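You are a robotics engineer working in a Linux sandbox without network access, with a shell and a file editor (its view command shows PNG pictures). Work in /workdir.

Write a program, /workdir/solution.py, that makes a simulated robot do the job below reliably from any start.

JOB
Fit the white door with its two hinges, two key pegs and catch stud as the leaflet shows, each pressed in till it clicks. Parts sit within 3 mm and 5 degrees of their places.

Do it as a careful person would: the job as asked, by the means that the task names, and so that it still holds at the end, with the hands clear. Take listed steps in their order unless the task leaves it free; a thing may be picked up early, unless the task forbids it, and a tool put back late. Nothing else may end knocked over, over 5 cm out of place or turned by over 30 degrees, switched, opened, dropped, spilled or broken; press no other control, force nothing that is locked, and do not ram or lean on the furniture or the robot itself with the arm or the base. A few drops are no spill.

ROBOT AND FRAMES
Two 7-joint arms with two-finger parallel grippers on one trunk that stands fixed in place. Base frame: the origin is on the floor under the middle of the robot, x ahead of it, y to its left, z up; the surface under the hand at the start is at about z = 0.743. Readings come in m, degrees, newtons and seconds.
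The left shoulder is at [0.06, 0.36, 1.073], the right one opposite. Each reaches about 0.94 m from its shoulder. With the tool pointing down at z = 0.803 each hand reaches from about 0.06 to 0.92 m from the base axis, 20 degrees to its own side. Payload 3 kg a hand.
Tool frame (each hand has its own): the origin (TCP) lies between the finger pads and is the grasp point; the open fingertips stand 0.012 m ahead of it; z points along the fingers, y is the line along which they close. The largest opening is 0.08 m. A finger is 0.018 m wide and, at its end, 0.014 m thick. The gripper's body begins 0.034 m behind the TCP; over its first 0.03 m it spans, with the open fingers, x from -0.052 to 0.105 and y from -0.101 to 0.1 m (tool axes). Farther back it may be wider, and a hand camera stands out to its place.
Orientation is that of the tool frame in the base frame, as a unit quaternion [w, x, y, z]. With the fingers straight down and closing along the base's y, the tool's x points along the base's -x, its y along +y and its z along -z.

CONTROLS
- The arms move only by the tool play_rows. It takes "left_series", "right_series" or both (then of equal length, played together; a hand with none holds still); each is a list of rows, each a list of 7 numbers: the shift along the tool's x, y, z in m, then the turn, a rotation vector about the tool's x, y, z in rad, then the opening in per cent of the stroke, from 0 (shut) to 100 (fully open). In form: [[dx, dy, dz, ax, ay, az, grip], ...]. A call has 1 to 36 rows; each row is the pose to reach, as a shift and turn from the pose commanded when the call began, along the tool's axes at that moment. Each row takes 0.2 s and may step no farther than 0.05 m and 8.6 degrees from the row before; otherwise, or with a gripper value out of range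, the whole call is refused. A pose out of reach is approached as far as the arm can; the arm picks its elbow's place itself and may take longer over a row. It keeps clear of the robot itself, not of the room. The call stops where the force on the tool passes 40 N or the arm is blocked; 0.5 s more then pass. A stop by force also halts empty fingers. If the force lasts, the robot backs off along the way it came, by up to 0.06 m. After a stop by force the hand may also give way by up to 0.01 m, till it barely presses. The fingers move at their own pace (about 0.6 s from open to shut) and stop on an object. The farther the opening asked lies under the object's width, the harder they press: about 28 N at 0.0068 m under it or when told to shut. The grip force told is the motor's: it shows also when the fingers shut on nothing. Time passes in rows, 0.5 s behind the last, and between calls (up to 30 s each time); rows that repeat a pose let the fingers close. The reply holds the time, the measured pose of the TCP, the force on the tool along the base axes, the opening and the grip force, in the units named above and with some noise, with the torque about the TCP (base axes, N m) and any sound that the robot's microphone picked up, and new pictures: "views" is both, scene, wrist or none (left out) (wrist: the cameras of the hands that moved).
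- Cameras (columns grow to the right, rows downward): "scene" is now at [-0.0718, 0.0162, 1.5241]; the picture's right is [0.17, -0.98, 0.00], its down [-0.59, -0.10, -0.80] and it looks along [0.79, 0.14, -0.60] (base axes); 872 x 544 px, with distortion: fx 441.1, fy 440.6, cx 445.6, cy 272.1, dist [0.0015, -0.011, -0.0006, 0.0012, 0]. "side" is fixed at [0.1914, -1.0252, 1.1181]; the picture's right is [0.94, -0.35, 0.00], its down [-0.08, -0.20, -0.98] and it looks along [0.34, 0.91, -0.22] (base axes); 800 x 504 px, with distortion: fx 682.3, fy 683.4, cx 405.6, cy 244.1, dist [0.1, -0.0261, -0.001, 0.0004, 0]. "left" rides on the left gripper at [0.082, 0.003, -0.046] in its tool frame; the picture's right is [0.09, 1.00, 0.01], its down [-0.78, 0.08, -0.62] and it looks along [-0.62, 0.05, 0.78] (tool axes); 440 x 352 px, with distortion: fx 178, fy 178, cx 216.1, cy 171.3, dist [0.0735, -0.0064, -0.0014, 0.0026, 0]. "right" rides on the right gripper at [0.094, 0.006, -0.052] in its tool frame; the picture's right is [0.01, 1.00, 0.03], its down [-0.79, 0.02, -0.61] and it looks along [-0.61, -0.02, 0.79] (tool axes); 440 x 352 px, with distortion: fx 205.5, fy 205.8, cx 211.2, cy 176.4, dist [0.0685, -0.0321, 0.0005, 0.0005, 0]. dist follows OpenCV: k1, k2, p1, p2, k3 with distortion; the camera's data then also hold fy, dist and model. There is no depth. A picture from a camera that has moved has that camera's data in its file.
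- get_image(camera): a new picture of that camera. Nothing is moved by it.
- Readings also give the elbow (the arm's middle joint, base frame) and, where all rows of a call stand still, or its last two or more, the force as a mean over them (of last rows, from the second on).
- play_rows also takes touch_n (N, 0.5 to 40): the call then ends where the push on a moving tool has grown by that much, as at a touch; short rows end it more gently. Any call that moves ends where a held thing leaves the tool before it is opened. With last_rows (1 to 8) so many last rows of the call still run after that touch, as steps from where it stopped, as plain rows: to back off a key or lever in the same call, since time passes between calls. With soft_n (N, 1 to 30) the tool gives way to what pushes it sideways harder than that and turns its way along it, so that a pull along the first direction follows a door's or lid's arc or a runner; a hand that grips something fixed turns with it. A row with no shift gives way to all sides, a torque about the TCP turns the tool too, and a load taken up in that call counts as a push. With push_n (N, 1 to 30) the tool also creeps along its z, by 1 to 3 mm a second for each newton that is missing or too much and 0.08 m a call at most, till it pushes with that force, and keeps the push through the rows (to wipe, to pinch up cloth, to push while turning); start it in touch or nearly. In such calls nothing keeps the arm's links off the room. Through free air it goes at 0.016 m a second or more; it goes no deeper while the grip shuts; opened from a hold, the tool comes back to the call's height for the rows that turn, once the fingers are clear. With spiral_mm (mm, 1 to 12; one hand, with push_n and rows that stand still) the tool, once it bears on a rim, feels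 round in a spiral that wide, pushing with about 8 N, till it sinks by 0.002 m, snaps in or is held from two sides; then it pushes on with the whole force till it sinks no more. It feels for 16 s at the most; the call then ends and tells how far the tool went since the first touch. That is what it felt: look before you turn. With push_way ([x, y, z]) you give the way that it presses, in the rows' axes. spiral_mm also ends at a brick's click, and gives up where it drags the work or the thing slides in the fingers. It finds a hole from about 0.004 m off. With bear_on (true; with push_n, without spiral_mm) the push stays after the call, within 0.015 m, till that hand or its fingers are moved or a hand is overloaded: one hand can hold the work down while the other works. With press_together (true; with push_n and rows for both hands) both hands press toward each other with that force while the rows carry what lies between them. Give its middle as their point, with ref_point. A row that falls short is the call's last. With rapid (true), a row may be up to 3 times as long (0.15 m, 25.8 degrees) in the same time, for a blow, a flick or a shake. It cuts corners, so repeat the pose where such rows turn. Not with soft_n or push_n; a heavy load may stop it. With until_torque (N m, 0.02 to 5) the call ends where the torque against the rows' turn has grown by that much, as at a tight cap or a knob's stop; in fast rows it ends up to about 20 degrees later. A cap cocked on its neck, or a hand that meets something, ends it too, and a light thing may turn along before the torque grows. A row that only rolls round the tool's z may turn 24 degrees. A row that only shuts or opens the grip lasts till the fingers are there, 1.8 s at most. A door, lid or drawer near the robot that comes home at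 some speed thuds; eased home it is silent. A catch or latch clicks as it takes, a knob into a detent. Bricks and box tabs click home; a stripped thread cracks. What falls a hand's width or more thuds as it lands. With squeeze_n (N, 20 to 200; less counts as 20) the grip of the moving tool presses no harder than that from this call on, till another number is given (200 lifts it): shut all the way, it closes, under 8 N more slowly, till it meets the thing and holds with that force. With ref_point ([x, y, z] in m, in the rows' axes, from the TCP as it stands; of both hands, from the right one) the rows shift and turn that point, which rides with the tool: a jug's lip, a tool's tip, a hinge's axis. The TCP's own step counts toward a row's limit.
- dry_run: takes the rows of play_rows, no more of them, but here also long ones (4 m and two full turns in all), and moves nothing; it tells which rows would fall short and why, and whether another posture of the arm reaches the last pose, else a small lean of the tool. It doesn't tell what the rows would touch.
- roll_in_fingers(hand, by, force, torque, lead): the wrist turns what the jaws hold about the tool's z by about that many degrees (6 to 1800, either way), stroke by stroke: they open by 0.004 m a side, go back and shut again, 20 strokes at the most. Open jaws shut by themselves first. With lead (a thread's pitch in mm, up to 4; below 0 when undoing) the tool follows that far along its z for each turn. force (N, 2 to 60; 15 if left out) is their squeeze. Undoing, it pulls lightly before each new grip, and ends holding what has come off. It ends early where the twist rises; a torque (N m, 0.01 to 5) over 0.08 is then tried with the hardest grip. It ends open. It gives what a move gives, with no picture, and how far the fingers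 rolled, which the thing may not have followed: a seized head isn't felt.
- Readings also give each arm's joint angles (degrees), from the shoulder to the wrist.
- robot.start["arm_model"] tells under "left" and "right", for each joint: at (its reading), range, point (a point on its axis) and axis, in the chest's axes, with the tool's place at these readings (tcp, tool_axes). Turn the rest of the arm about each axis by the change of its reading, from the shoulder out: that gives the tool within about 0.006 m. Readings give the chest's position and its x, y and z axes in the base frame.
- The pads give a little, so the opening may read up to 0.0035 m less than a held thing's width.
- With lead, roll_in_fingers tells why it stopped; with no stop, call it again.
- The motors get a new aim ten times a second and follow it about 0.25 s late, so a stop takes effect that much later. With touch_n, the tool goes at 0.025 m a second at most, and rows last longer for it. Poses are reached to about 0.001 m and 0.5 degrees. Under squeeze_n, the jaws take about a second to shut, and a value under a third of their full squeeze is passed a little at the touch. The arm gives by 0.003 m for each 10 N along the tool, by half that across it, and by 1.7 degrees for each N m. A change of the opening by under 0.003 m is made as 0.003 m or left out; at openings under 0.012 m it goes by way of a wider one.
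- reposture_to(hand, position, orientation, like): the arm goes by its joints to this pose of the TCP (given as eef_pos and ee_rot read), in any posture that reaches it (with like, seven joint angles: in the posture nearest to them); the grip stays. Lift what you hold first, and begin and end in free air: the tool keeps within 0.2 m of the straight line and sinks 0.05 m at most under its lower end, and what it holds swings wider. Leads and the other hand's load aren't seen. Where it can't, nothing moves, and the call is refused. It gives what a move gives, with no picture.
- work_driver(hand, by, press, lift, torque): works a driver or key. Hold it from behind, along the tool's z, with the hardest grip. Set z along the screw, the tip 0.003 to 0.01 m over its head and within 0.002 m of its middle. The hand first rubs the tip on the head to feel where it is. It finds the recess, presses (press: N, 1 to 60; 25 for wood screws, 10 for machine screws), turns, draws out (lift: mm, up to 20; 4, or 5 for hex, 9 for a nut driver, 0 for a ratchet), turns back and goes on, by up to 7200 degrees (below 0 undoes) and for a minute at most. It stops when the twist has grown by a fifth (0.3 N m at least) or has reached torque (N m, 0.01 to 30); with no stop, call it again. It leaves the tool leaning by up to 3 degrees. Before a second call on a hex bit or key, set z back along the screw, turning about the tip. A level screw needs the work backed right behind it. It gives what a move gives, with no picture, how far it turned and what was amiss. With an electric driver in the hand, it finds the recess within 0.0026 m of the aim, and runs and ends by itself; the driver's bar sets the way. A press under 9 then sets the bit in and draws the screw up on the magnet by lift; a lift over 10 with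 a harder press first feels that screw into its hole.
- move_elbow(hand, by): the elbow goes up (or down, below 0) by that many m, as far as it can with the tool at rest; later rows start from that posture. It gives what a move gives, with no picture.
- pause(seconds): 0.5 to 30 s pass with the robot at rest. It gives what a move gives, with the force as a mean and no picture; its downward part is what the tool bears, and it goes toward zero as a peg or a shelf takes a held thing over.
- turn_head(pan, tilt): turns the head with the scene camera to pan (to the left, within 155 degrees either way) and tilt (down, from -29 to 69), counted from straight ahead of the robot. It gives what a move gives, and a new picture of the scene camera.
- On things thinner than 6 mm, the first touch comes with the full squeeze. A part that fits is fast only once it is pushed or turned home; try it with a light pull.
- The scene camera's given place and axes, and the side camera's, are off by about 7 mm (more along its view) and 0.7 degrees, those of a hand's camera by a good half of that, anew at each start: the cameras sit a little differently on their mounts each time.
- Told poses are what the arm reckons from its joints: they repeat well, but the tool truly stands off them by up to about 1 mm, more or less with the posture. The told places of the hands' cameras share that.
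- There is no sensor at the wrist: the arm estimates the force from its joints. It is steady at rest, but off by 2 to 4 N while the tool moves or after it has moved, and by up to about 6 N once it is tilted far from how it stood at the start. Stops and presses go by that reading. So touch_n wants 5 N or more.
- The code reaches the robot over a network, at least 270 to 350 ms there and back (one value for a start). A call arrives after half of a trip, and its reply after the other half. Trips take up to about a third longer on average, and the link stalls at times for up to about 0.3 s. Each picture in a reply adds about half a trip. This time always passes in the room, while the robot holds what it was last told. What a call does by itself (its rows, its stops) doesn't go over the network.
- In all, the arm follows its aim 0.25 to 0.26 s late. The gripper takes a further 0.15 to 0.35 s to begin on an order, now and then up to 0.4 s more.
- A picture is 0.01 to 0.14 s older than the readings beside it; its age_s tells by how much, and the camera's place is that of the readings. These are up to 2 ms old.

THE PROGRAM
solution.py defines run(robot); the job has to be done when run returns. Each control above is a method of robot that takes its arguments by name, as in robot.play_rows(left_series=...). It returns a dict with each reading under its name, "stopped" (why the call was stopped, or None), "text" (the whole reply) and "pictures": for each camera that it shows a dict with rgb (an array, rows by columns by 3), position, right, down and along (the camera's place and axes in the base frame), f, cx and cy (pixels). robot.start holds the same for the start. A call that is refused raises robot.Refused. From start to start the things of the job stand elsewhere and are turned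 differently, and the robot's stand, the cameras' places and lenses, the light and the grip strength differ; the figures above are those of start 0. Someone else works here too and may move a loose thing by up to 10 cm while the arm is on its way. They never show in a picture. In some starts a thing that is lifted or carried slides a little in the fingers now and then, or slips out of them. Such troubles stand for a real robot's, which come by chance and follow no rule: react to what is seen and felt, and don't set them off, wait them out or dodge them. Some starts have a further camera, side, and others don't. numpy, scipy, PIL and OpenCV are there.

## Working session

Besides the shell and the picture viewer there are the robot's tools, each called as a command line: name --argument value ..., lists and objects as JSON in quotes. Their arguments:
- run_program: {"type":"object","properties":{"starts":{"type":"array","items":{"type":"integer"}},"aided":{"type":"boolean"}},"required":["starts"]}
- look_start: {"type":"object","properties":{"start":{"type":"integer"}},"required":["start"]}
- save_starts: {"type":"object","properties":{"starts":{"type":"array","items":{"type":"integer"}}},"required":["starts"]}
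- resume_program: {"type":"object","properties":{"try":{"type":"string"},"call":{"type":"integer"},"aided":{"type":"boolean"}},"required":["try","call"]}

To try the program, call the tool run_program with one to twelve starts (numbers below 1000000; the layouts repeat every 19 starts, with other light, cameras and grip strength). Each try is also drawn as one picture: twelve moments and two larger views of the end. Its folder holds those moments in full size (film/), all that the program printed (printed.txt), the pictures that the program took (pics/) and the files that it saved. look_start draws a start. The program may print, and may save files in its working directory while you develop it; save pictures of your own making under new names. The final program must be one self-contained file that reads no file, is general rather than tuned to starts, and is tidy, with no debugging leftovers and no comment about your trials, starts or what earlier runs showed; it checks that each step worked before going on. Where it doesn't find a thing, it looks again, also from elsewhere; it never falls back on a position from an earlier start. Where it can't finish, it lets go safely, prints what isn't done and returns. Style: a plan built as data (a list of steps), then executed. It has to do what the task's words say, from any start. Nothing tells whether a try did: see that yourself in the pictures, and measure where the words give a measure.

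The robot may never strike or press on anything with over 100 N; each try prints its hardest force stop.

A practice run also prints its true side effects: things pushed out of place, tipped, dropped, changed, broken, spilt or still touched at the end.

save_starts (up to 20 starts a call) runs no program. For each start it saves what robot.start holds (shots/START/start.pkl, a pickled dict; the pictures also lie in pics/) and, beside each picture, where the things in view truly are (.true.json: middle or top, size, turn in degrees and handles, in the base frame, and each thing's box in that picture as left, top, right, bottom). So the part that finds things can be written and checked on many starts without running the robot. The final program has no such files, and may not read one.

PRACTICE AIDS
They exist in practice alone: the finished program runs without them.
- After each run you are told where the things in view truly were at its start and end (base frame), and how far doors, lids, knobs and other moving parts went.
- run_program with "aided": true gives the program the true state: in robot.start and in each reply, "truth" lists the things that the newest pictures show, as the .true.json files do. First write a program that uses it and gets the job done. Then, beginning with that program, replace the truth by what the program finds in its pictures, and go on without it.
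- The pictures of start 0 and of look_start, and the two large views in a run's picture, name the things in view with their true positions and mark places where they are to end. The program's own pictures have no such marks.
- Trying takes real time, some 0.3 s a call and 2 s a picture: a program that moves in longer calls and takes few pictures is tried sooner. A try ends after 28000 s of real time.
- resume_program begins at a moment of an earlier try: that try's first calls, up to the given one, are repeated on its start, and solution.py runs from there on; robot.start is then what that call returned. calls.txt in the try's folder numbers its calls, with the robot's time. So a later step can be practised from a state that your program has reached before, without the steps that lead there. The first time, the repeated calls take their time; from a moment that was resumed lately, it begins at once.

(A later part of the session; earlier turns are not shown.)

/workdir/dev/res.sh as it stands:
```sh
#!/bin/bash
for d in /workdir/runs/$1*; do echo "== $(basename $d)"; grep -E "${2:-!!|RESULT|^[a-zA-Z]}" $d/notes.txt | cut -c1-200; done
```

View /workdir/runs/034_start3002/film.png

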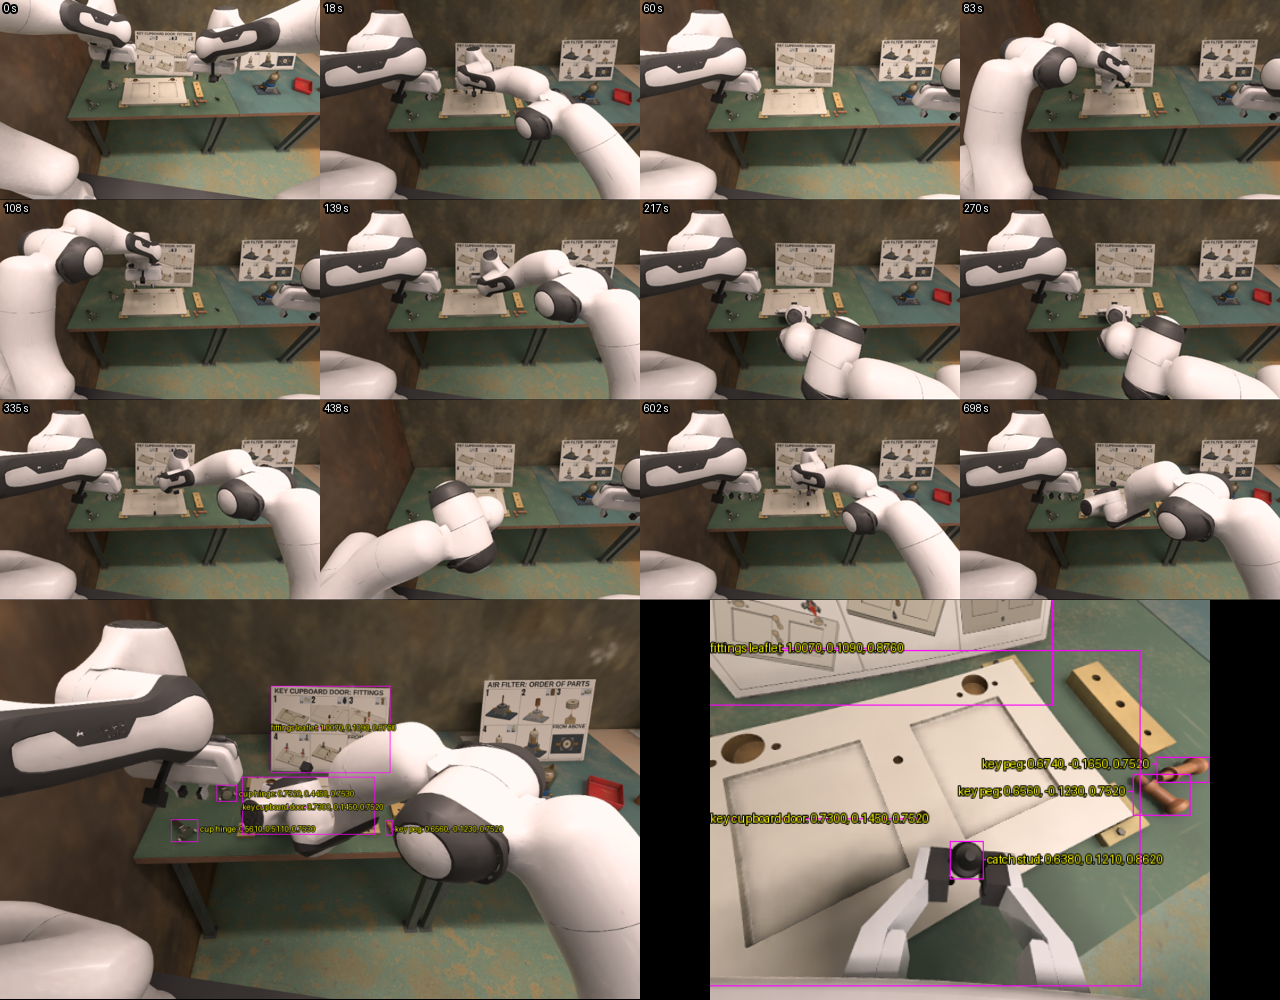

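```bash
cd /workdir; grep -n "_SCORE =" src/*.py; grep -H " held " runs/0[23][0-9]_*/notes.txt | sed 's/runs\///; s/\/notes.txt//; s/ r\[[^]]*\]//' | cut -c1-150
```

```text
src/e_find.py:4:LEAST_SCORE = 0.2
src/e_find.py:5:FAIR_SCORE = 0.37
src/e_find.py:6:CLEAR_SCORE = 0.45
020_start101:  99 held r stud0(-101,0,-180)0.67 d[-1.1 -0.  -1.6] true[-1.5  0.  -0.5] dtilt 1 w 0.0143
020_start101: 104 spiral r [-1.6 -1.2 -1.5] 0.007951 F [-0.  0.  1.] w 0.0143 the right tool went since the first touch: [-0.0023, -0.0006, -0.0073] |
020_start101: 104 inserted r [-1.6 -1.2 -1.5] 0.007951 F [-0.  0.  1.] w 0.0143 the right tool went since the first touch: [-0.0023, -0.0006, -0.0073]
020_start101: 147 held r peg0(35,-0,-135)0.40 d[-1.3 -0.   0.3] true[-0.4  0.4 -0.2] dtilt -0 w 0.0121
020_start101: 190 held r peg0(-35,-1,-165)0.42 d[-0.8 -0.2 -0. ] true[-0.3  0.2  0.2] dtilt -0 w 0.0121
020_start101: 259 !! play_rows stopped in row 6 (left hand): the held thing left the tool
020_start102:  82 held r stud0(-103,-1,135)0.59 d[-0.1  0.9 -4. ] true[-0.6 -0.2 -0.2] dtilt 1 w 0.0144
020_start102: 134 held l peg0(35,-0,105)0.55 d[-0.7  0.2 -1.3] true[-1.   0.5 -3.4] dtilt 1 w 0.0118
020_start102: 180 held r peg0(-34,1,-165)0.36 d[-1.3 -0.4  0.1] true[-0.6  0.7 -0.1] dtilt -0 w 0.012
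020_start103:  84 held r stud0(-97,0,180)0.28 d[-5.1  0.1  1.4] true[-0.3  0.3  0.3] dtilt -0 w 0.0145
020_start103: 137 held l peg0(35,-2,105)0.67 d[-1.8  0.2 -0.9] true[-1.8  0.1 -0.4] dtilt -0 w 0.0115
020_start103: 181 held l peg0(-34,-0,165)0.41 d[-1.3 -0.3  0.1] true[-0.9 -0.1  0.3] dtilt -0 w 0.012
020_start107:  85 held l stud0(-100,1,-165)0.32 d[-1.6 -0.2  1.3] true[-1.2  0.6  1.1] dtilt 1 w 0.0144
020_start107: 135 held r peg0(36,1,-135)0.33 d[-2.  -0.1  0.2] true[-0.6  0.4  0.2] dtilt -0 w 0.012
020_start107: 177 held r peg0(-33,1,-165)0.34 d[-1.8 -0.2  0.3] true[-0.   0.2  0.7] dtilt -0 w 0.012
020_start107: 248 !! reposture_to stopped (left hand): the held thing left the tool
020_start107: 313 !! play_rows stopped in row 6 (left hand): the held thing left the tool
020_start112: 100 held r stud0(-102,0,165)0.67 d[-0.1  0.2 -3.3] true[ 0.2  0.1 -0.6] dtilt -0 w 0.0144
020_start112: 151 held l peg0(35,-2,90)0.36 d[-2.1 -0.1  0.4] true[-2.6 -0.8  1.4] dtilt 1 w 0.012
020_start112: 156 spiral l [0.3 0.2 3.4] 0.008628 F [ 0. -1. -2.] w 0.012 the left tool went since the first touch: [0.0004, 0.0009, -0.0075] | stoppe
020_start112: 195 held r peg0(-34,-0,-165)0.39 d[-0.8 -0.3 -0.2] true[ 0.3 -0.6 -0.5] dtilt 1 w 0.0121
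020_start113:  82 held r stud0(-101,1,150)0.69 d[-0.2 -0.2 -2.4] true[-0.1  0.1  0.2] dtilt -0 w 0.0144
020_start113: 133 held l peg0(35,-6,90)0.27 d[-6.2 -0.3  0.2] true[-5.5  0.4  0.6] dtilt 1 w 0.0116
020_start113: 138 spiral l [0.5 7.9 4.3] 0.007748 F [ 0. -0. -0.] w 0.0116 the left tool went since the first touch: [-0.0006, 0.0062, -0.0066] | stop
020_start113: 188 held r peg0(-32,1,-165)0.32 d[-1.3 -0.2 -0.3] true[ 0.1 -0.6 -0.3] dtilt -0 w 0.012
020_start114:  84 held r stud0(-101,1,-180)0.35 d[0.  0.1 0.7] true[-0.8 -0.1  0.1] dtilt -0 w 0.0147
020_start114: 133 held l peg0(36,-0,135)0.37 d[-0.8 -0.1  0.4] true[-0.5  0.2 -0. ] dtilt 1 w 0.0123
020_start114: 159 held l peg0(-35,-1,90)0.70 d[-0.9  0.1 -1.8] true[-0.9 -0.5 -2. ] dtilt -0 w 0.0119
020_start115: 140 held r stud0(-102,0,180)0.31 d[-0.1  0.2  0.2] true[ 0.9 -0.7 -0.6] dtilt -0 w 0.0147
020_start115: 194 held r peg0(35,0,-90)0.62 d[-0.5 -0.5 -1.9] true[-1.5 -0.6 -1.6] dtilt 1 w 0.0119
020_start115: 237 held l peg0(-32,0,165)0.30 d[-2.1 -0.3  0.5] true[-2.  -0.7  0.7] dtilt -0 w 0.0119
020_start116:  93 held r stud0(-102,1,150)0.67 d[ 0.3  0.1 -6. ] true[ 0.3  0.7 -2.6] dtilt -0 w 0.0143
020_start116: 141 held r peg0(36,1,-135)0.32 d[-1.6 -0.2  0.3] true[-0.2 -0.3  0. ] dtilt -0 w 0.0119
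020_start116: 186 held l peg0(-34,1,180)0.34 d[-0.6 -0.8  0. ] true[-0.5  0.1  0.2] dtilt 1 w 0.0119
020_start117:  84 held r stud0(-103,0,135)0.67 d[ 0.4  0.2 -4.5] true[ 0.1 -0.1 -0.6] dtilt -0 w 0.0145
020_start117: 139 held r peg0(35,2,-90)0.52 d[-1.4  0.1 -1. ] true[-0.8  0.8 -0.4] dtilt -0 w 0.0117
020_start117: 181 held l peg0(-33,0,-165)0.36 d[-1.7  0.3  0. ] true[-0.6 -0.1  0.4] dtilt -0 w 0.0122
020_start123: 121 held r stud0(-101,-0,150)0.66 d[-0.3  0.1 -5.3] true[-0.1 -0.1 -0.5] dtilt -0 w 0.0145
020_start123: 173 held r peg0(35,1,-90)0.57 d[-1.2 -0.4 -1.3] true[-1.7 -0.6 -0.7] dtilt -0 w 0.0119
020_start123: 219 held l peg0(-33,-1,165)0.34 d[-2.8  0.1 -0. ] true[-2.3 -0.1  0.1] dtilt 1 w 0.0119
020_start125:  82 held r stud0(-101,-1,135)0.67 d[-0.6  0.  -3. ] true[-0.8 -0.1 -0.4] dtilt -0 w 0.0144
020_start125: 129 held l peg0(35,-1,135)0.34 d[-0.7  0.   0.4] true[0.1 0.1 0.8] dtilt -0 w 0.0122
020_start125: 175 held l peg0(-33,0,165)0.36 d[-1.2 -0.1  0.3] true[-0.7 -0.2  0.7] dtilt -0 w 0.0122
027_start2001:  99 held r stud0(-102,0,180)0.53 d[ 0.1  0.3 -1.2] true[0.3 0.4 0.7] dtilt -0 w 0.0144
027_start2001: 145 held r peg0(36,1,-135)0.33 d[-1.6 -0.2  0.3] true[-1.   0.5  0.7] dtilt 2 w 0.0122
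027_start2001: 190 held r peg0(-33,2,-165)0.35 d[-1.3 -0.2  0.1] true[-0.2  0.   0.8] dtilt -0 w 0.0122
027_start2011: 167 held l stud0(-103,-1,-135)0.62 d[ 0.8 -0.3 -1.6] true[ 0.3 -0.2  0.5] dtilt -0 w 0.0145
027_start2011: 215 held l peg0(36,-1,135)0.33 d[-1.5  0.3  0.3] true[-1.3  0.5  0.2] dtilt 1 w 0.0121
027_start2011: 257 held r peg0(-33,0,-165)0.31 d[-1.5  0.7  0.1] true[0.5 0.4 0. ] dtilt -0 w 0.0121
027_start2011: 321 !! play_rows stopped in row 6 (left hand): the held thing left the tool
030_start116:  84 held r stud0(-102,-0,135)0.71 d[-0.2  0.1 -3. ] true[-0.1 -0.4  0.3] dtilt 1 w 0.0143
030_start116: 132 held r peg0(37,2,-135)0.30 d[-2.5 -0.   0.3] true[-1.4 -0.8  0.2] dtilt -0 w 0.0119
030_start116: 179 held l peg0(-34,1,-180)0.34 d[-0.9 -0.3 -0. ] true[-0.4  1.   0.6] dtilt -0 w 0.0123
030_start123: 165 held r stud0(-102,-0,135)0.66 d[-0.2 -0.  -5.2] true[-0.2 -0.4 -0.9] dtilt -0 w 0.0145
030_start123: 218 held r peg0(35,2,-90)0.58 d[-1.6  0.  -1.9] true[-1.8  0.5 -1. ] dtilt -0 w 0.0119
030_start123: 264 held l peg0(-34,-1,165)0.36 d[-0.8  0.1  0.2] true[ 0.1 -0.5  0.2] dtilt -0 w 0.0122
030_start2007:  85 held l stud0(-99,1,-165)0.32 d[-2.9 -0.2  0.5] true[-0.6 -0.2 -0.2] dtilt -0 w 0.0144
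030_start2007: 137 held r peg0(37,4,-135)0.29 d[-4.1  0.4  0.3] true[-2.4 -0.5  0.3] dtilt 1 w 0.0119
030_start2007: 142 spiral r [-2.5 -3.   3.9] 0.008093 F [-1.  1.  2.] w 0.0119 the right tool went since the first touch: [-0.0019, -0.003, -0.0077] |
030_start2007: 181 !! play_rows stopped in row 6 (right hand): the held thing left the tool
030_start2007: 252 held l peg0(-32,1,180)0.34 d[-2.8  0.1  0.5] true[-0.7  0.5  0.1] dtilt -0 w 0.0122
030_start2007: 304 spiral l [-0.7  0.9  2.7] 0.008803 F [ 0. -1.  2.] w 0.018 the left tool went since the first touch: [-0.0008, 0.0007, -0.009] | st
030_start2009:  84 held r stud0(-99,0,180)0.28 d[-1.9  0.   0.2] true[-0.7  0.7 -0.4] dtilt -0 w 0.0146
030_start2009: 138 held l peg0(35,-1,105)0.56 d[-1.5  0.2 -1.5] true[-2.   0.3 -1.5] dtilt -0 w 0.0118
030_start2009: 183 held l peg0(-31,-1,165)0.36 d[-3.7  0.1  0.3] true[-0.9  0.4 -0.3] dtilt 1 w 0.0118
030_start2011: 103 held r stud0(-102,1,165)0.63 d[-0.2 -0.3 -3.6] true[-0.6  0.8 -1. ] dtilt -0 w 0.0145
030_start2011: 153 held l peg0(37,-2,135)0.32 d[-2.8  0.   0.3] true[-1.5  0.1  0.7] dtilt 1 w 0.0119
030_start2011: 158 spiral l [-1.6  1.3  3.8] 0.008169 F [2. 0. 1.] w 0.0121 the left tool went since the first touch: [-0.0017, 0.0012, -0.0073] | sto
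030_start2011: 197 held r peg0(-33,0,-165)0.32 d[-2.5  0.3  0. ] true[-0.9  0.5 -0.8] dtilt -0 w 0.0121
030_start2011: 308 !! reposture_to stopped (left hand): the held thing left the tool
032_start123: 137 held r stud0(-102,-1,135)0.66 d[-1.   0.3 -5. ] true[-0.9 -0.4 -0.2] dtilt -0 w 0.0145
032_start123: 193 held r peg0(35,1,-90)0.59 d[-1.1 -0.1 -1.6] true[-1.6 -0.5 -1.8] dtilt 1 w 0.0119
032_start123: 240 held l peg0(-34,-1,165)0.34 d[-1.8 -0.   0.1] true[-0.4 -0.5  0.3] dtilt -0 w 0.0122
032_start123: 309 spiral r [-2.6  1.1  3.7] 0.007846 F [ 1. -1.  2.] w 0.0182 the right tool went since the first touch: [-0.0012, 0.0018, -0.0085] | 
032_start2007:  85 held l stud0(-96,1,-165)0.31 d[-6.3 -0.1 -1.5] true[-3.3  0.  -2.8] dtilt 1 w 0.0144
032_start2007: 137 held r peg0(36,1,-135)0.29 d[-1.2  0.4  0.2] true[-0.1  0.3 -0. ] dtilt -0 w 0.0122
032_start2007: 181 held r peg0(-33,1,-165)0.30 d[-1.9  0.3  0.5] true[-0.9 -0.1  0.1] dtilt -0 w 0.0122
032_start2007: 256 !! reposture_to heard: thud | stopped (left hand): the held thing left the tool
032_start3000: 100 held r stud0(-103,0,165)0.63 d[ 0.7  0.  -2.7] true[-0.6  0.3 -1. ] dtilt -0 w 0.0145
032_start3000: 152 held l peg0(35,-2,90)0.31 d[-2.5 -0.4  0.5] true[-0.4 -0.1  0. ] dtilt 1 w 0.012
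032_start3000: 157 spiral l [-1.6  2.3  3.8] 0.00824 F [-0.  1. -1.] w 0.012 the left tool went since the first touch: [-0.0021, 0.0026, -0.0075] | st
032_start3000: 197 held r peg0(-35,2,-165)0.31 d[-0.7 -0.1  0.2] true[-0.4  0.3  0.2] dtilt 1 w 0.012
032_start3001:  82 held r stud0(-102,0,150)0.72 d[ 0.7  0.2 -2.1] true[ 1.   0.1 -0.4] dtilt 1 w 0.0146
032_start3001: 127 !! play_rows stopped in row 12 (left hand): the held thing left the tool
032_start3001: 178 held l peg0(35,3,105)0.10 d[ 2.3 -0.4  1.9] true[ 1.9  0.2 -0.3] dtilt 9 w 0.0129
032_start3001: 183 spiral l [-2.8  2.7  5.7] 0.006335 F [-1. -1.  3.] w 0.0126 the left tool went since the first touch: [-0.0035, 0.0022, -0.0056] | 
032_start3001: 235 held r peg0(-33,0,-165)0.39 d[-2.4 -0.1  0.3] true[-1.5  0.1  0.5] dtilt 2 w 0.0119
032_start3001: 240 spiral r [-3.  -1.1  3.9] 0.008102 F [ 1. -1.  1.] w 0.0119 the right tool went since the first touch: [-0.0028, -0.0017, -0.0075] 
032_start3002:  84 held r stud0(-96,1,180)0.31 d[-6.6 -0.9  0.8] true[-0.3  0.2 -0.1] dtilt 4 w 0.0144
032_start3002: 164 held r stud0(-104,2,135)0.31 d[1.2 0.3 3.9] true[ 0.4 -0.2  0.9] dtilt 20 w 0.0144
032_start3003: 119 held l stud0(-102,-1,-135)0.61 d[ 0.6  0.5 -2.4] true[-0.4 -1.9 -2. ] dtilt 1 w 0.0144
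032_start3003: 172 held r peg0(35,1,-90)0.65 d[-0.9  0.2 -1.9] true[-0.7 -0.3 -2. ] dtilt 1 w 0.0116
032_start3003: 215 !! reposture_to stopped (left hand): the held thing left the tool
032_start3003: 283 held r peg0(-34,1,-180)0.34 d[-2.2 -0.4  0.7] true[-1.2  0.6  0.4] dtilt 1 w 0.012
032_start3003: 288 spiral r [-1.2  0.6  4. ] 0.008048 F [ 1.  3. -1.] w 0.012 the right tool went since the first touch: [-0.0007, 0.0006, -0.0072] | 
032_start3004:  84 held r stud0(-101,-0,135)0.65 d[-0.1 -0.1 -2.4] true[ 0.3  0.1 -0.1] dtilt 1 w 0.0144
032_start3004: 132 held r peg0(37,2,-135)0.33 d[-2.4  0.3 -0.2] true[-0.9 -0.2 -0.3] dtilt -0 w 0.012
032_start3004: 178 held l peg0(-33,-0,-180)0.32 d[-1.9  0.5 -0.3] true[0.5 0.2 0.1] dtilt 1 w 0.0122
032_start3005:  84 held r stud0(-102,0,135)0.70 d[-0.   0.2 -2.7] true[-0.1  0.4 -0.6] dtilt -0 w 0.0148
032_start3005: 140 held r peg0(35,0,-90)0.66 d[-1.1  0.3 -1.7] true[-1.5  0.3 -2.1] dtilt -0 w 0.012
032_start3005: 185 held l peg0(-34,0,180)0.35 d[-1.8  0.   0.4] true[-1.2 -0.1  0.1] dtilt 1 w 0.012
032_start3006:  99 held r stud0(-101,-1,165)0.70 d[-0.7 -0.  -3.5] true[-1.1  0.2 -1. ] dtilt -0 w 0.0142
032_start3006: 147 held l peg0(36,-1,135)0.39 d[-1.2  0.1  0.1] true[-0.3 -0.1  0.6] dtilt 1 w 0.0121
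032_start3006: 191 held r peg0(-34,1,-165)0.39 d[-1.1 -0.3 -0.2] true[0.2 0.2 0.1] dtilt -0 w 0.012
032_start3007:  82 held r stud0(-101,1,180)0.30 d[-0.4 -0.1 -0.1] true[ 0.1 -0.1 -0.8] dtilt -0 w 0.0146
032_start3007: 132 held r peg0(36,1,-135)0.38 d[-0.9 -0.   0.1] true[-0.6 -0.3  0.4] dtilt -0 w 0.0121
032_start3007: 176 held r peg0(-34,0,-165)0.36 d[-0.9  0.1  0. ] true[-0.1  0.4  0.8] dtilt -0 w 0.0121
032_start3009:  82 held r stud0(-102,-1,135)0.70 d[-1.   0.3 -4.4] true[-1.3 -0.5  0.4] dtilt -0 w 0.0144
032_start3009: 137 held l peg0(35,-1,105)0.59 d[-0.5 -0.  -2.1] true[-0.2 -0.1 -2. ] dtilt -0 w 0.0122
032_start3009: 183 held r peg0(-33,0,-165)0.41 d[-2.  -0.2  0.2] true[-0.8 -0.5  0.3] dtilt -0 w 0.012
033_start3002:  86 held r stud0(-97,1,-180)0.27 d[-4.9 -0.6  1.7] true[ 0.4 -0.1 -0.2] dtilt -0 w 0.0148
033_start3002: 146 !! play_rows stopped in row 9 (left hand): the held thing left the tool
033_start3002: 194 held l peg0(35,-1,90)0.68 d[-1.3 -0.1 -1.2] true[-1.  -0.1 -0.8] dtilt -0 w 0.0119
033_start3002: 241 held r peg0(-35,3,-165)0.34 d[-1.6 -0.8  0.5] true[-0.   0.1  0.5] dtilt 1 w 0.0122
033_start3008: 121 held l stud0(-101,-1,-135)0.56 d[-0.1  0.5 -1.5] true[-1.1 -0.6 -0.5] dtilt -0 w 0.0144
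033_start3008: 179 held r peg0(36,2,-135)0.38 d[-1.9  0.3  0.1] true[-1.2  0.3  0.9] dtilt 1 w 0.012
033_start3008: 232 held r peg0(-31,2,-165)0.30 d[-3.   0.1 -0.1] true[-0.8  0.1 -0.7] dtilt 1 w 0.0117
033_start3010: 119 held l stud0(-102,-1,-135)0.63 d[ 0.2  0.4 -2.1] true[ 0.3 -0.3 -0.4] dtilt -0 w 0.0146
033_start3010: 188 held l peg0(33,-2,105)0.61 d[-0.8  0.6 -1.4] true[-1.5  0.3 -1.5] dtilt -0 w 0.0118
033_start3010: 244 held l peg0(-35,-0,165)0.34 d[-1.7 -0.8 -0.3] true[0.2 0.4 0.2] dtilt 1 w 0.0121
033_start3011: 103 held l stud0(-100,3,-135)0.62 d[-2.9 -0.3 -4.6] true[-2.9 -0.2 -1.1] dtilt -0 w 0.0142
033_start3011: 147 !! reposture_to stopped (right hand): the held thing left the tool
033_start3011: 215 held r peg0(35,3,-90)0.68 d[-2.5  0.1 -2.7] true[-2.1  0.6 -2.1] dtilt 2 w 0.0116
033_start3011: 298 held l peg0(-33,-1,165)0.33 d[-3.1  0.6  0.6] true[-1.8 -0.6  0.6] dtilt 5 w 0.0119
034_start3002:  86 held r stud0(-95,1,-180)0.31 d[-6.6 -0.8  1.6] true[-0.3 -0.2  0.2] dtilt 3 w 0.0144
034_start3002: 185 held l stud0(-102,-1,-165)0.33 d[ 0.1 -0.2  0.3] true[-0.6 -0.5  0.8] dtilt 1 w 0.0148
034_start3002: 281 held r stud0(-101,0,150)0.65 d[-0.5  0.5 -4.7] true[-1.  -0.   0.2] dtilt -0 w 0.0144
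034_start3010:  86 held r stud0(-103,1,180)0.35 d[ 1.7 -0.2 -0.9] true[ 0.3 -0.9 -0.8] dtilt -0 w 0.0143
034_start3010: 144 held l peg0(34,-1,105)0.57 d[-1.   0.3 -1.5] true[-1.1 -0.2 -1.7] dtilt -0 w 0.0118
034_start3010: 200 held l peg0(-34,-0,165)0.33 d[-2.2 -0.4 -0.1] true[-0.5 -0.   0.4] dtilt -0 w 0.0121
```

```bash
cd /workdir; cat src/e_find.py; cat dev/off.py dev/ed.py
```

```text
# ---------------------------------------------------------------- finding the fittings

LEAST_SCORE = 0.2
FAIR_SCORE = 0.37
CLEAR_SCORE = 0.45
ON_FLOOR = (10, 10, 0, 0, 0, 25)
ANY_WAY = (10, 10, 3, 5, 5, 25)


def ramp(values, zero, one):
    return np.clip((values - zero) / (one - zero), 0, 1)


def door_white(views):
    """The colour that the door has in these views, scaled to a green of one."""
    points = level_grid((-0.11, 0.11), (-0.19, 0.19), DOOR_TOP, 0.01).reshape(-1, 3)
    colours = np.vstack([sample(view.rgb, view.project(points))[view.shows(points)] for view in views])
    colours = colours[colours.max(1) <= max(240, np.quantile(colours.max(1), 0.1))]
    return np.median((colours + 1) / (colours[:, 1:2] + 1), axis=0)


def read_cues(view, white, covers):
    """Tells for each pixel whether bare table or door is expected there, and how much it looks like a fitting."""
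    size = tuple(int(n) for n in view.size)
    pixels = np.stack(np.meshgrid(np.arange(0.5, size[0], 2), np.arange(0.5, size[1], 2)), -1)
    low, high = view.on_level(pixels, 0), view.on_level(pixels, DOOR_TOP)
    door = DOOR.distance(high - 0.005 * Z) < -0.002
    for x, y, bore in HOLES:
        door &= length(high[..., :2] - (x, y)) > bore / 2 + 0.002
    table = ((low[..., 0] > TABLE_FRONT + 0.004) & (low[..., 0] < 0.4) & (np.abs(low[..., 1] + 0.1) < 0.595)
             & ~DOOR.grown(0.002).hides(view.eye, low))
    ground = np.where(door[..., None], high, low)
    bare = view.shows(ground, [box.grown(0.002) for box in covers])
    on_rail = np.any([rail.distance(view.on_level(pixels, DOOR_TOP - 0.003)) < 0 for rail in RAILS], axis=0)
    plain = np.any([ndimage.binary_erosion(zone & bare, iterations=k, border_value=1)
                    for zone, k in ((table, 1), (door & on_rail, 2), (door & ~on_rail, 2))], axis=0)
    door, table, plain = (cv2.resize((zone & bare).astype(np.uint8), size, interpolation=cv2.INTER_NEAREST) > 0
                          for zone in (door, table, plain))
    colour = cv2.GaussianBlur(view.rgb, (0, 0), 0.6) / white.astype(np.float32) + 6
    red, tone = np.log(colour[..., 0] / colour[..., 1]), np.ones(door.shape, np.float32)
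    grey = np.zeros_like(tone)
    for zone in (door, table):
        if zone.sum() > 200:
            level = np.where(zone, colour[..., 1] / np.median(colour[zone, 1]), 1)
            small = np.clip(100 * level[::4, ::4], 0, 255).astype(np.uint8)
            nearest = ndimage.distance_transform_edt(~zone[::4, ::4], return_distances=False, return_indices=True)
            small = cv2.medianBlur(np.where(zone[::4, ::4], small, cv2.medianBlur(small, 21)[tuple(nearest)]), 25)
            tone[zone] = (100 * level / np.maximum(cv2.resize(small, size), 1))[zone]
    if table.sum() > 200:
        grey = table * ramp(red / min(np.median(red[table]), -0.15), 0.65, 0.25)
    wood, dark = ramp(red, 0.06, 0.22), ramp(tone, 0.75, 0.45)
    view.known, view.plain = (door | table).astype(np.float32), plain.astype(np.float32)
    view.cues = {PEG: wood, STUD: np.maximum(dark, grey * ramp(tone, 1.0, 0.8)) * (1 - wood)}
    view.edges = edge_field(view.rgb)


def doubled(vectors):
    """Vectors in a picture with their angles doubled, so that opposite ones are alike."""
    x, y = vectors[..., 0], vectors[..., 1]
    return np.stack([x * x - y * y, 2 * x * y], -1)


def edge_field(rgb):
    """For each pixel the doubled normal of the edge there, about 1 long for a crisp one of any contrast."""
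    red, green, blue = np.log(rgb + 15).transpose(2, 0, 1)
    shades = ((red + green + blue) / 3, 0.7), (1.7 * (red - green), 1.1)
    slopes = np.array([[ndimage.gaussian_filter(shade, blur, order=order) for order in ((0, 1), (1, 0))]
                       for shade, blur in shades]).transpose(0, 2, 3, 1)
    power = cv2.GaussianBlur((slopes ** 2).sum((0, 3)), (0, 0), 2.2)
    return cv2.GaussianBlur(doubled(slopes).sum(0), (0, 0), 1) / (power + np.median(power) + 4e-4)[..., None]


def creases(view, pose):
    """Points on the edges of a hinge that face the view (in its frame), with their normals in the picture."""
    eye = apply(inverse(pose), view.eye)
    points, along = np.hsplit(HINGE_EDGES[~np.any([box.hides(eye, HINGE_EDGES[:, :3]) for box in HINGE_CORE], 0)], 2)
    along = view.project(apply(pose, points + MM * along)) - view.project(apply(pose, points))
    keep = length(along) > 0.4 * MM * view.focus[0] / length(points - eye)
    return points[keep], unit(along[keep, ::-1] * (1, -1))


def outline(view, kind, pose, count=270):
    """Points on the part's outline in the view (in the part's frame), with their outward normals in the picture."""
    corners = np.split(view.project(apply(pose, kind.points)), np.cumsum([len(p) for p in kind.pieces])[:-1])
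    starts, ends, normals, owners, planes = [], [], [], [], []
    for k, (piece, pixels) in enumerate(zip(kind.pieces, corners)):
        hull = cv2.convexHull(pixels.astype(np.float32), returnPoints=False).ravel()
        sides = pixels[np.roll(hull, -1)] - pixels[hull]
        starts.append(piece[hull])
        ends.append(piece[np.roll(hull, -1)])
        normals.append(sides[:, ::-1] * (1, -1))
        owners.append(np.full(len(hull), k))
        outward = normals[-1] / (length(sides)[:, None] + 1e-9)
        planes.append((k, outward, (outward * pixels[hull]).sum(1)))
    starts, ends, normals, owners = (np.concatenate(x) for x in (starts, ends, normals, owners))
    run = np.cumsum(length(normals))
    marks = np.linspace(0, run[-1], count, endpoint=False)
    side = np.searchsorted(run, marks, side='right')
    share = 1 - (run[side] - marks) / length(normals[side])
    points = starts[side] + share[:, None] * (ends[side] - starts[side])
    pixels, keep = view.project(apply(pose, points)), np.ones(len(points), bool)
    for k, outward, offsets in planes:
        keep &= (owners[side] == k) | ((pixels @ outward.T - offsets).max(1) > 0.05 * np.sign(owners[side] - k))
    return points[keep], unit(normals[side])[keep]


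def trace(view, kind, pose, covers, reach, by_colour):
    """Seeks the part's true outline across the expected one.

    Returns the outline's points and normals, where each was found, how clear its edge is and how well its colours fit.
    """
    points, normals = creases(view, pose) if kind is HINGE else outline(view, kind, pose)
    toward = view.eye - apply(pose, kind.middle)
    seen = view.shows(apply(pose, points) + 0.02 * toward, covers)
    points, normals = points[seen], normals[seen]
    if len(points) < 8:
        return None
    reach = max(reach * view.focus[0] / length(toward), 1.5)
    steps = 0.5 * np.arange(-int(2 * reach) - 6, int(2 * reach) + 7)
    lines = view.project(apply(pose, points))[:, None] + steps[:, None] * normals[:, None]
    if kind is HINGE:
        edge = (sample(view.edges, lines) * doubled(normals)[:, None]).sum(-1) * (0.6 + 1.2 * sample(view.plain, lines))
        merit, likeness = np.tanh(edge / 2), np.tanh(edge)
    else:
        along = normals[:, None, ::-1] * (1, -1)
        colours = np.log(np.mean([sample(view.rgb, lines + k * along) for k in (-1, 0, 1)], axis=0) + 60)
        edge = length(ndimage.gaussian_filter1d(colours, 1.2, axis=1, order=1)) / 0.03
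        cue = (sample(view.cues[kind].astype(np.float32), lines) - 0.5) * sample(view.known, lines)
        likeness = ndimage.correlate1d(cue, [1] * 6 + [0] + [-1] * 6, axis=1, mode='nearest') / 6
        merit = np.tanh(edge / 3) * (1 + 0.6 * likeness) + by_colour * likeness
    merit *= np.exp(-0.5 * (steps / reach) ** 2) * (np.abs(steps) <= reach)
    rows, k = np.arange(len(points)), merit.argmax(1).clip(2, len(steps) - 3)
    k += np.stack([edge[rows, k + n] for n in (-1, 0, 1)]).argmax(0) - 1
    before, peak, after = (edge[rows, k + n] for n in (-1, 0, 1))
    finer = np.clip((after - before) / (2 * np.maximum(2 * peak - before - after, 1e-6)), -1, 1)
    found = lines[rows, k] + 0.5 * finer[:, None] * normals
    return points, normals, found, np.tanh(peak).clip(0), likeness[:, len(steps) // 2], seen.mean()


def fit_part(views, part, covers, freedom, frame=None, reaches=(6, 4, 2.5, 1.5)):
    """Moves the part till its outline matches the views.

    `freedom` tells how far (mm, degrees) it may go along and about the axes of `frame`.
    """
    frame = shift(*part.middle) if frame is None else frame
    freedom, local = np.array(freedom, float), inverse(frame) @ part.pose
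    free, values = np.flatnonzero(freedom), np.zeros(6)

    def misfit(values):
        pose = frame @ nudge(values) @ local
        return np.concatenate([((view.project(apply(pose, t[0])) - t[2]) * t[1]).sum(1) for view, t in traces])

    for reach in reaches:
        pose = frame @ nudge(values) @ local
        traces = [(view, trace(view, part.kind, pose, covers, reach * MM, 0.2 * max(reach - 2, 0))) for view in views]
        traces = [(view, t) for view, t in traces if t]
        if not traces:
            return Part(part.kind, part.pose, part.rest, 0.0)
        clear = np.concatenate([t[3] for _, t in traces])
        errors = misfit(values)
        slopes = np.stack([(misfit(values + 0.1 * np.eye(6)[k]) - errors) / 0.1 for k in free], 1)
        change, prior = np.zeros(len(free)), 1 / freedom[free] ** 2
        for scale in (1, 0.6, 0.4, 0.3):
            weights = clear / (1 + ((errors + slopes @ change) / (scale * reach)) ** 2)
            change = -np.linalg.solve((slopes.T * weights) @ slopes + np.diag(prior),
                                      (slopes.T * weights) @ errors + prior * values[free])
        values[free] += change
    scores = (clear * np.exp(-0.5 * (misfit(values) / 0.6) ** 2) + np.concatenate([t[4] for _, t in traces])) / 2
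    score = scores.mean()
    if part.kind is HINGE:
        on_cup = np.concatenate([t[0][:, 2] < 0.028 for _, t in traces])
        score = 1.4 * np.sqrt(np.prod([max(0, scores[zone].sum()) / (zone.sum() + 1) for zone in (on_cup, ~on_cup)]))
    amount = min(1.0, sum(t[5] for _, t in traces) / 0.6)
    return Part(part.kind, frame @ nudge(values) @ local, part.rest, amount * score)


def likely_places(views, kind, xs, ys, count):
    """The resting parts that best explain the colours seen within these bounds."""
    cell, pad = 0.002, 0.06
    grid = level_grid((xs[0] - pad, xs[1] + pad), (ys[0] - pad, ys[1] + pad), 0, cell)
    grid[DOOR.distance(grid + MM * Z) < 0, 2] = (PANEL_TOP + DOOR_TOP) / 2
    places = []
    for rest, pose in enumerate(kind.rests):
        standing = abs(pose[2, 2]) > 0.9
        total, weight = 0, 0.7
        for height in (0.1, 0.5, 0.8) if standing else (0.55,):
            points = grid + height * apply(pose, kind.points)[:, 2].max() * Z
            for view in views:
                pixels = view.project(points)
                known = sample(view.known, pixels, cv2.BORDER_CONSTANT)
                total, weight = total + known * sample(view.cues[kind].astype(np.float32), pixels), weight + known
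        yaws, matches = range(0, 360, 360 if standing else 10), []
        for yaw in yaws:
            shape = np.zeros((61, 61), np.uint8)
            for piece in kind.pieces:
                corners = (apply(turn(Z, yaw) @ pose, piece)[:, 1::-1] + pad) / cell
                cv2.fillConvexPoly(shape, cv2.convexHull((16 * corners).astype(np.int32)), 1, shift=4)
            ring = cv2.dilate(shape, np.ones((7, 7))) - shape
            stencil = (shape / shape.sum() - 0.7 * ring / ring.sum()).astype(np.float32)
            matches.append(cv2.matchTemplate(total / weight, stencil, cv2.TM_CCORR))
        best, best_yaw = np.max(matches, axis=0), np.argmax(matches, axis=0)
        peaks = np.argwhere((best == ndimage.maximum_filter(best, 9)) & (best > 0.15))
        for i, j in sorted(peaks, key=lambda ij: -best[tuple(ij)])[:count]:
            x, y = grid[i, j, :2] + pad
            flips = (0,) if standing else (0, 180)
            places += [Part(kind, kind.resting(x, y, yaws[best_yaw[i, j]] + flip, rest), rest) for flip in flips]
    return places


def edge_volume(views, grid, heights, ways):
    """For each way, height and point of the grid, how well an edge along that way there agrees with the views."""
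    volume = np.zeros((len(heights), *grid.shape[:2], len(ways) + 1), np.float32)
    for view in views:
        flat = (np.stack(np.meshgrid(*map(np.arange, view.size)), -1) - view.centre) / view.focus
        spins = [doubled(way[:2] - flat * way[2]) for way in ways @ view.pose[:3, :3]]
        votes = [np.tanh(-1.5 * (view.edges * spin).sum(-1) / (length(spin) + 0.05)) for spin in spins]
        votes = (np.stack([*votes, view.plain], -1) * view.plain[..., None]).astype(np.float32)
        near = np.nonzero(length(grid - view.eye) < 0.42)
        for layer, height in zip(volume, heights):
            pixels = view.project(grid[near] + height * Z).round().astype(int)
            inside = ((pixels >= 0) & (pixels < view.size)).all(-1)
            layer[near[0][inside], near[1][inside]] += votes[pixels[inside, 1], pixels[inside, 0]]
    return [volume[..., k] / (volume[..., -1] + 0.5) for k in range(len(ways))]


def likely_hinges(views, xs, ys, count):
    """The resting hinges that best explain the edges seen within these bounds."""
    cell, pad = 0.003, 20
    grid = level_grid(*(np.add(bounds, (-pad * cell, pad * cell)) for bounds in (xs, ys)), 0, cell)
    ways = np.array([Z, *(turn(Z, yaw)[:3, 0] for yaw in np.arange(0, 180, 22.5))])
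    volume = edge_volume(views, grid, np.arange(0, DOOR_TOP + HINGE.tall + 2 * cell, cell), ways)
    spots, yaws, places = grid[pad:-pad, pad:-pad], range(0, 360, 6), []
    outside = (np.abs(spots[..., :2]) - DOOR.half[:2]).max(-1)
    floors = [(0, outside > 0), (0.006, abs(outside) < 0.04), (PANEL_TOP, outside < 0.03), (DOOR_TOP, outside < 0.01)]
    for rest, pose in enumerate(HINGE.rests):
        eyes = apply(inverse(pose), [(x, y, 0.25) for x, y in circle(0.12)[1::6]])
        hidden = np.any([[box.hides(eye, HINGE_EDGES[:, :3]) for eye in eyes] for box in HINGE_CORE], 0).mean(0)
        edges, peaks = HINGE_EDGES[hidden < 0.6][::2], []
        for floor, zone in floors:
            if not zone.any():
                continue
            rows, columns = ndimage.find_objects(zone.astype(int))[0]
            matches = []
            for yaw in yaws:
                placed = shift(z=floor) @ turn(Z, yaw) @ pose
                nearness = np.abs(edges[:, 3:] @ placed[:3, :3].T @ ways.T)
                cells = (apply(placed, edges[:, :3]) / cell).round().astype(int) + (pad, pad, 0)
                cells = np.c_[nearness.argmax(1), cells][nearness.max(1) > 0.85]
                matches.append(sum(volume[way][k, i:, j:][rows, columns] for way, i, j, k in cells) / len(cells))
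            best, best_yaw = np.max(matches, axis=0) * zone[rows, columns], np.argmax(matches, axis=0)
            peaks += [(best[i, j], *spots[rows, columns][i, j, :2], yaws[best_yaw[i, j]])
                      for i, j in np.argwhere((best == ndimage.maximum_filter(best, 9)) & (best > 0.1))]
        places += [Part(HINGE, HINGE.resting(*peak[1:], rest), rest) for peak in sorted(peaks)[-3 * count:]]
    return places


def overlap(a, b):
    """Whether two parts would have to share their room."""
    cores = [np.vstack([apply(box.pose, np.outer((-0.6, 0, 0.6), Z * box.half)) for box in part.boxes()])
             for part in (a, b)]
    return min(clearance(cores[0][None], b.boxes())[0], clearance(cores[1][None], a.boxes())[0]) < -MM


def nearest_views(views, part):
    showing = [view for view in views if view.shows(part.middle)]
    return sorted(showing, key=lambda view: length(view.eye - part.middle))[:5]


def find_parts(views, kinds, xs, ys, covers, count):
    """The parts of these kinds that lie within the bounds, the clearest first."""
    fits = []
    for kind in kinds:
        guesses = likely_hinges(views, xs, ys, count) if kind is HINGE else likely_places(views, kind, xs, ys, count)
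        for guess in guesses:
            near = nearest_views(views, guess)
            part = fit_part(near, guess, covers, ON_FLOOR, reaches=(6, 4, 2.5))
            if part.score > LEAST_SCORE / 2:
                part = fit_part(near, rested(part), covers, ON_FLOOR, reaches=(2.5, 1.5))
                doubt = 0.04 * (part.rest > STANDING)
                fits.append(replace(part, score=part.score - doubt))
                if len(near) > 1 and part.score > LEAST_SCORE:
                    leaning = fit_part(near, part, covers, ANY_WAY)
                    points = apply(leaning.pose, kind.points)
                    if strayed(part, leaning) > 0.004 and (points[:, 2] > floor_under(points) - 0.004).all():
                        score = min(leaning.score - doubt - 0.06, 0.42 + leaning.score / 10)
                        fits.append(replace(leaning, score=score))
    parts = []
    for part in sorted(fits, key=lambda part: -part.score):
        shaded = clearance(part.middle[None, None], [box for other in parts for box in other.boxes()])[0] < 0.012
        if part.score > (CLEAR_SCORE if shaded else LEAST_SCORE) and not any(overlap(part, other) for other in parts):
            parts.append(part)
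    return parts


def find_leaflet(views):
    """The pose of the middle of the leaflet's lower edge."""
    board = turn(Y, LEAFLET_LEAN)
    rim = [((0, y, 0), -Z) for y in np.linspace(-0.2, 0.2, 21)]
    rim += [((0, 0.21 * side, z), side * Y) for z in np.linspace(0.01, 0.2, 8) for side in (-1, 1)]
    points, outward = (np.array(x, float) for x in zip(*rim))
    whites = [np.log(view.rgb.min(2) + 30) for view in views]

    def merit(guesses, width):
        poses = np.array([shift(x, y) @ turn(Z, yaw) @ board for x, y, yaw in guesses])
        inside, outside = (apply(poses, points + s * width * outward) for s in (-1, 1))
        total = 0
        for view, white in zip(views, whites):
            seen = view.shows(apply(poses, points), [DOOR.grown(0.002)]) & ~DOOR.hides(view.eye, outside)
            step = sample(white, view.project(inside)) - sample(white, view.project(outside))
            total = total + (seen * np.clip(step, -0.5, 0.5)).sum(1)
        return total

    best = np.array([0.23, 0, 0])
    for counts, steps in (((11, 5, 6), (0.01, 0.04, 3)), ((2, 5, 2), (0.004, 0.008, 1)),
                          ((2, 2, 2), (0.001, 0.003, 0.3))):
        guesses = best + np.array(list(itertools.product(*(range(-n, n + 1) for n in counts)))) * steps
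        best = guesses[merit(guesses, 0.002 + steps[0]).argmax()]
    return shift(*best[:2]) @ turn(Z, best[2])

from core import *
import pickle,time,sys
np.set_printoptions(suppress=True,precision=3)
LAY=pickle.load(open('/workdir/dev/layouts.pkl','rb')); K={k.name:k for k in COUNTS}
class Rb: pass
def mkcell(s):
    r=Rb(); r.start=pickle.load(open(f'/workdir/shots/{s}/start.pkl','rb')); c=Cell(r); L=LAY[s]
    for a in c.arms.values():
        a.home=a.solve((shift(0.36, 0.35 * a.side - 0.05, 1.1) @ DOWN)[None],a.joints[None],30)[0][0]; a.bench=L['bench']
    c.leaflet=LEAFLET.moved(L['leaflet']); c.unseen=[]
    for n,p in L['parts']:
        k=K[n]; m=apply(p,k.middle); c.loose.append(Part(k,k.resting(m[0],m[1],heading(-p[:3,2]))))
    return c
def gs(g):
    t=g.tool; p=apply(t,[0,0,PAD_MIDDLE])/MM
    return f"w{g.width/MM:.0f}z{p[2]:.0f}a{np.degrees(np.arctan2(-t[0,2],-t[2,2])):.0f}/{np.degrees(np.arcsin(t[1,2])):.0f}"
def cs(c): return f"{c.arm.name[0]}:{gs(c.grip)}->({c.place.middle[0]/MM:.0f},{c.place.middle[1]/MM:.0f},r{c.place.rest},{heading(-c.place.pose[:3,2] if c.place.rest==0 else c.place.pose[:3,0]):.0f})"
if __name__=='__main__':
  for s in map(int,sys.argv[1:]):
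    c=mkcell(s)
    for kind,hole in [(STUD,STUD_HOLE)]+[(PEG,h) for h in PEG_HOLES]+[(HINGE,h) for h in CUP_HOLES]:
        t=time.time(); seat=Part(kind,kind.seat(hole),9)
        res=[(*plan_carries(c,p,seat),p) for p in c.loose if p.kind is kind]
        cost,ch,p=min(res,key=lambda r:r[0])
        print(s,kind.name[-4:],f'{time.time()-t:.0f}s',np.round([r[0] for r in res],1),' '.join(cs(x).split('->')[0] if x.place is seat else cs(x) for x in ch),flush=True)
        c.loose.remove(p); c.fitted.append(seat)
def sub(path,old,new):
    path='/workdir/'+path
    s=open(path).read(); assert s.count(old)==1,(path,old,s.count(old)); open(path,'w').write(s.replace(old,new))
def between(path,a,b,new):
    path='/workdir/'+path
    s=open(path).read(); i=s.index(a); j=s.index(b,i) if b else len(s); open(path,'w').write(s[:i]+new+s[j:])
```

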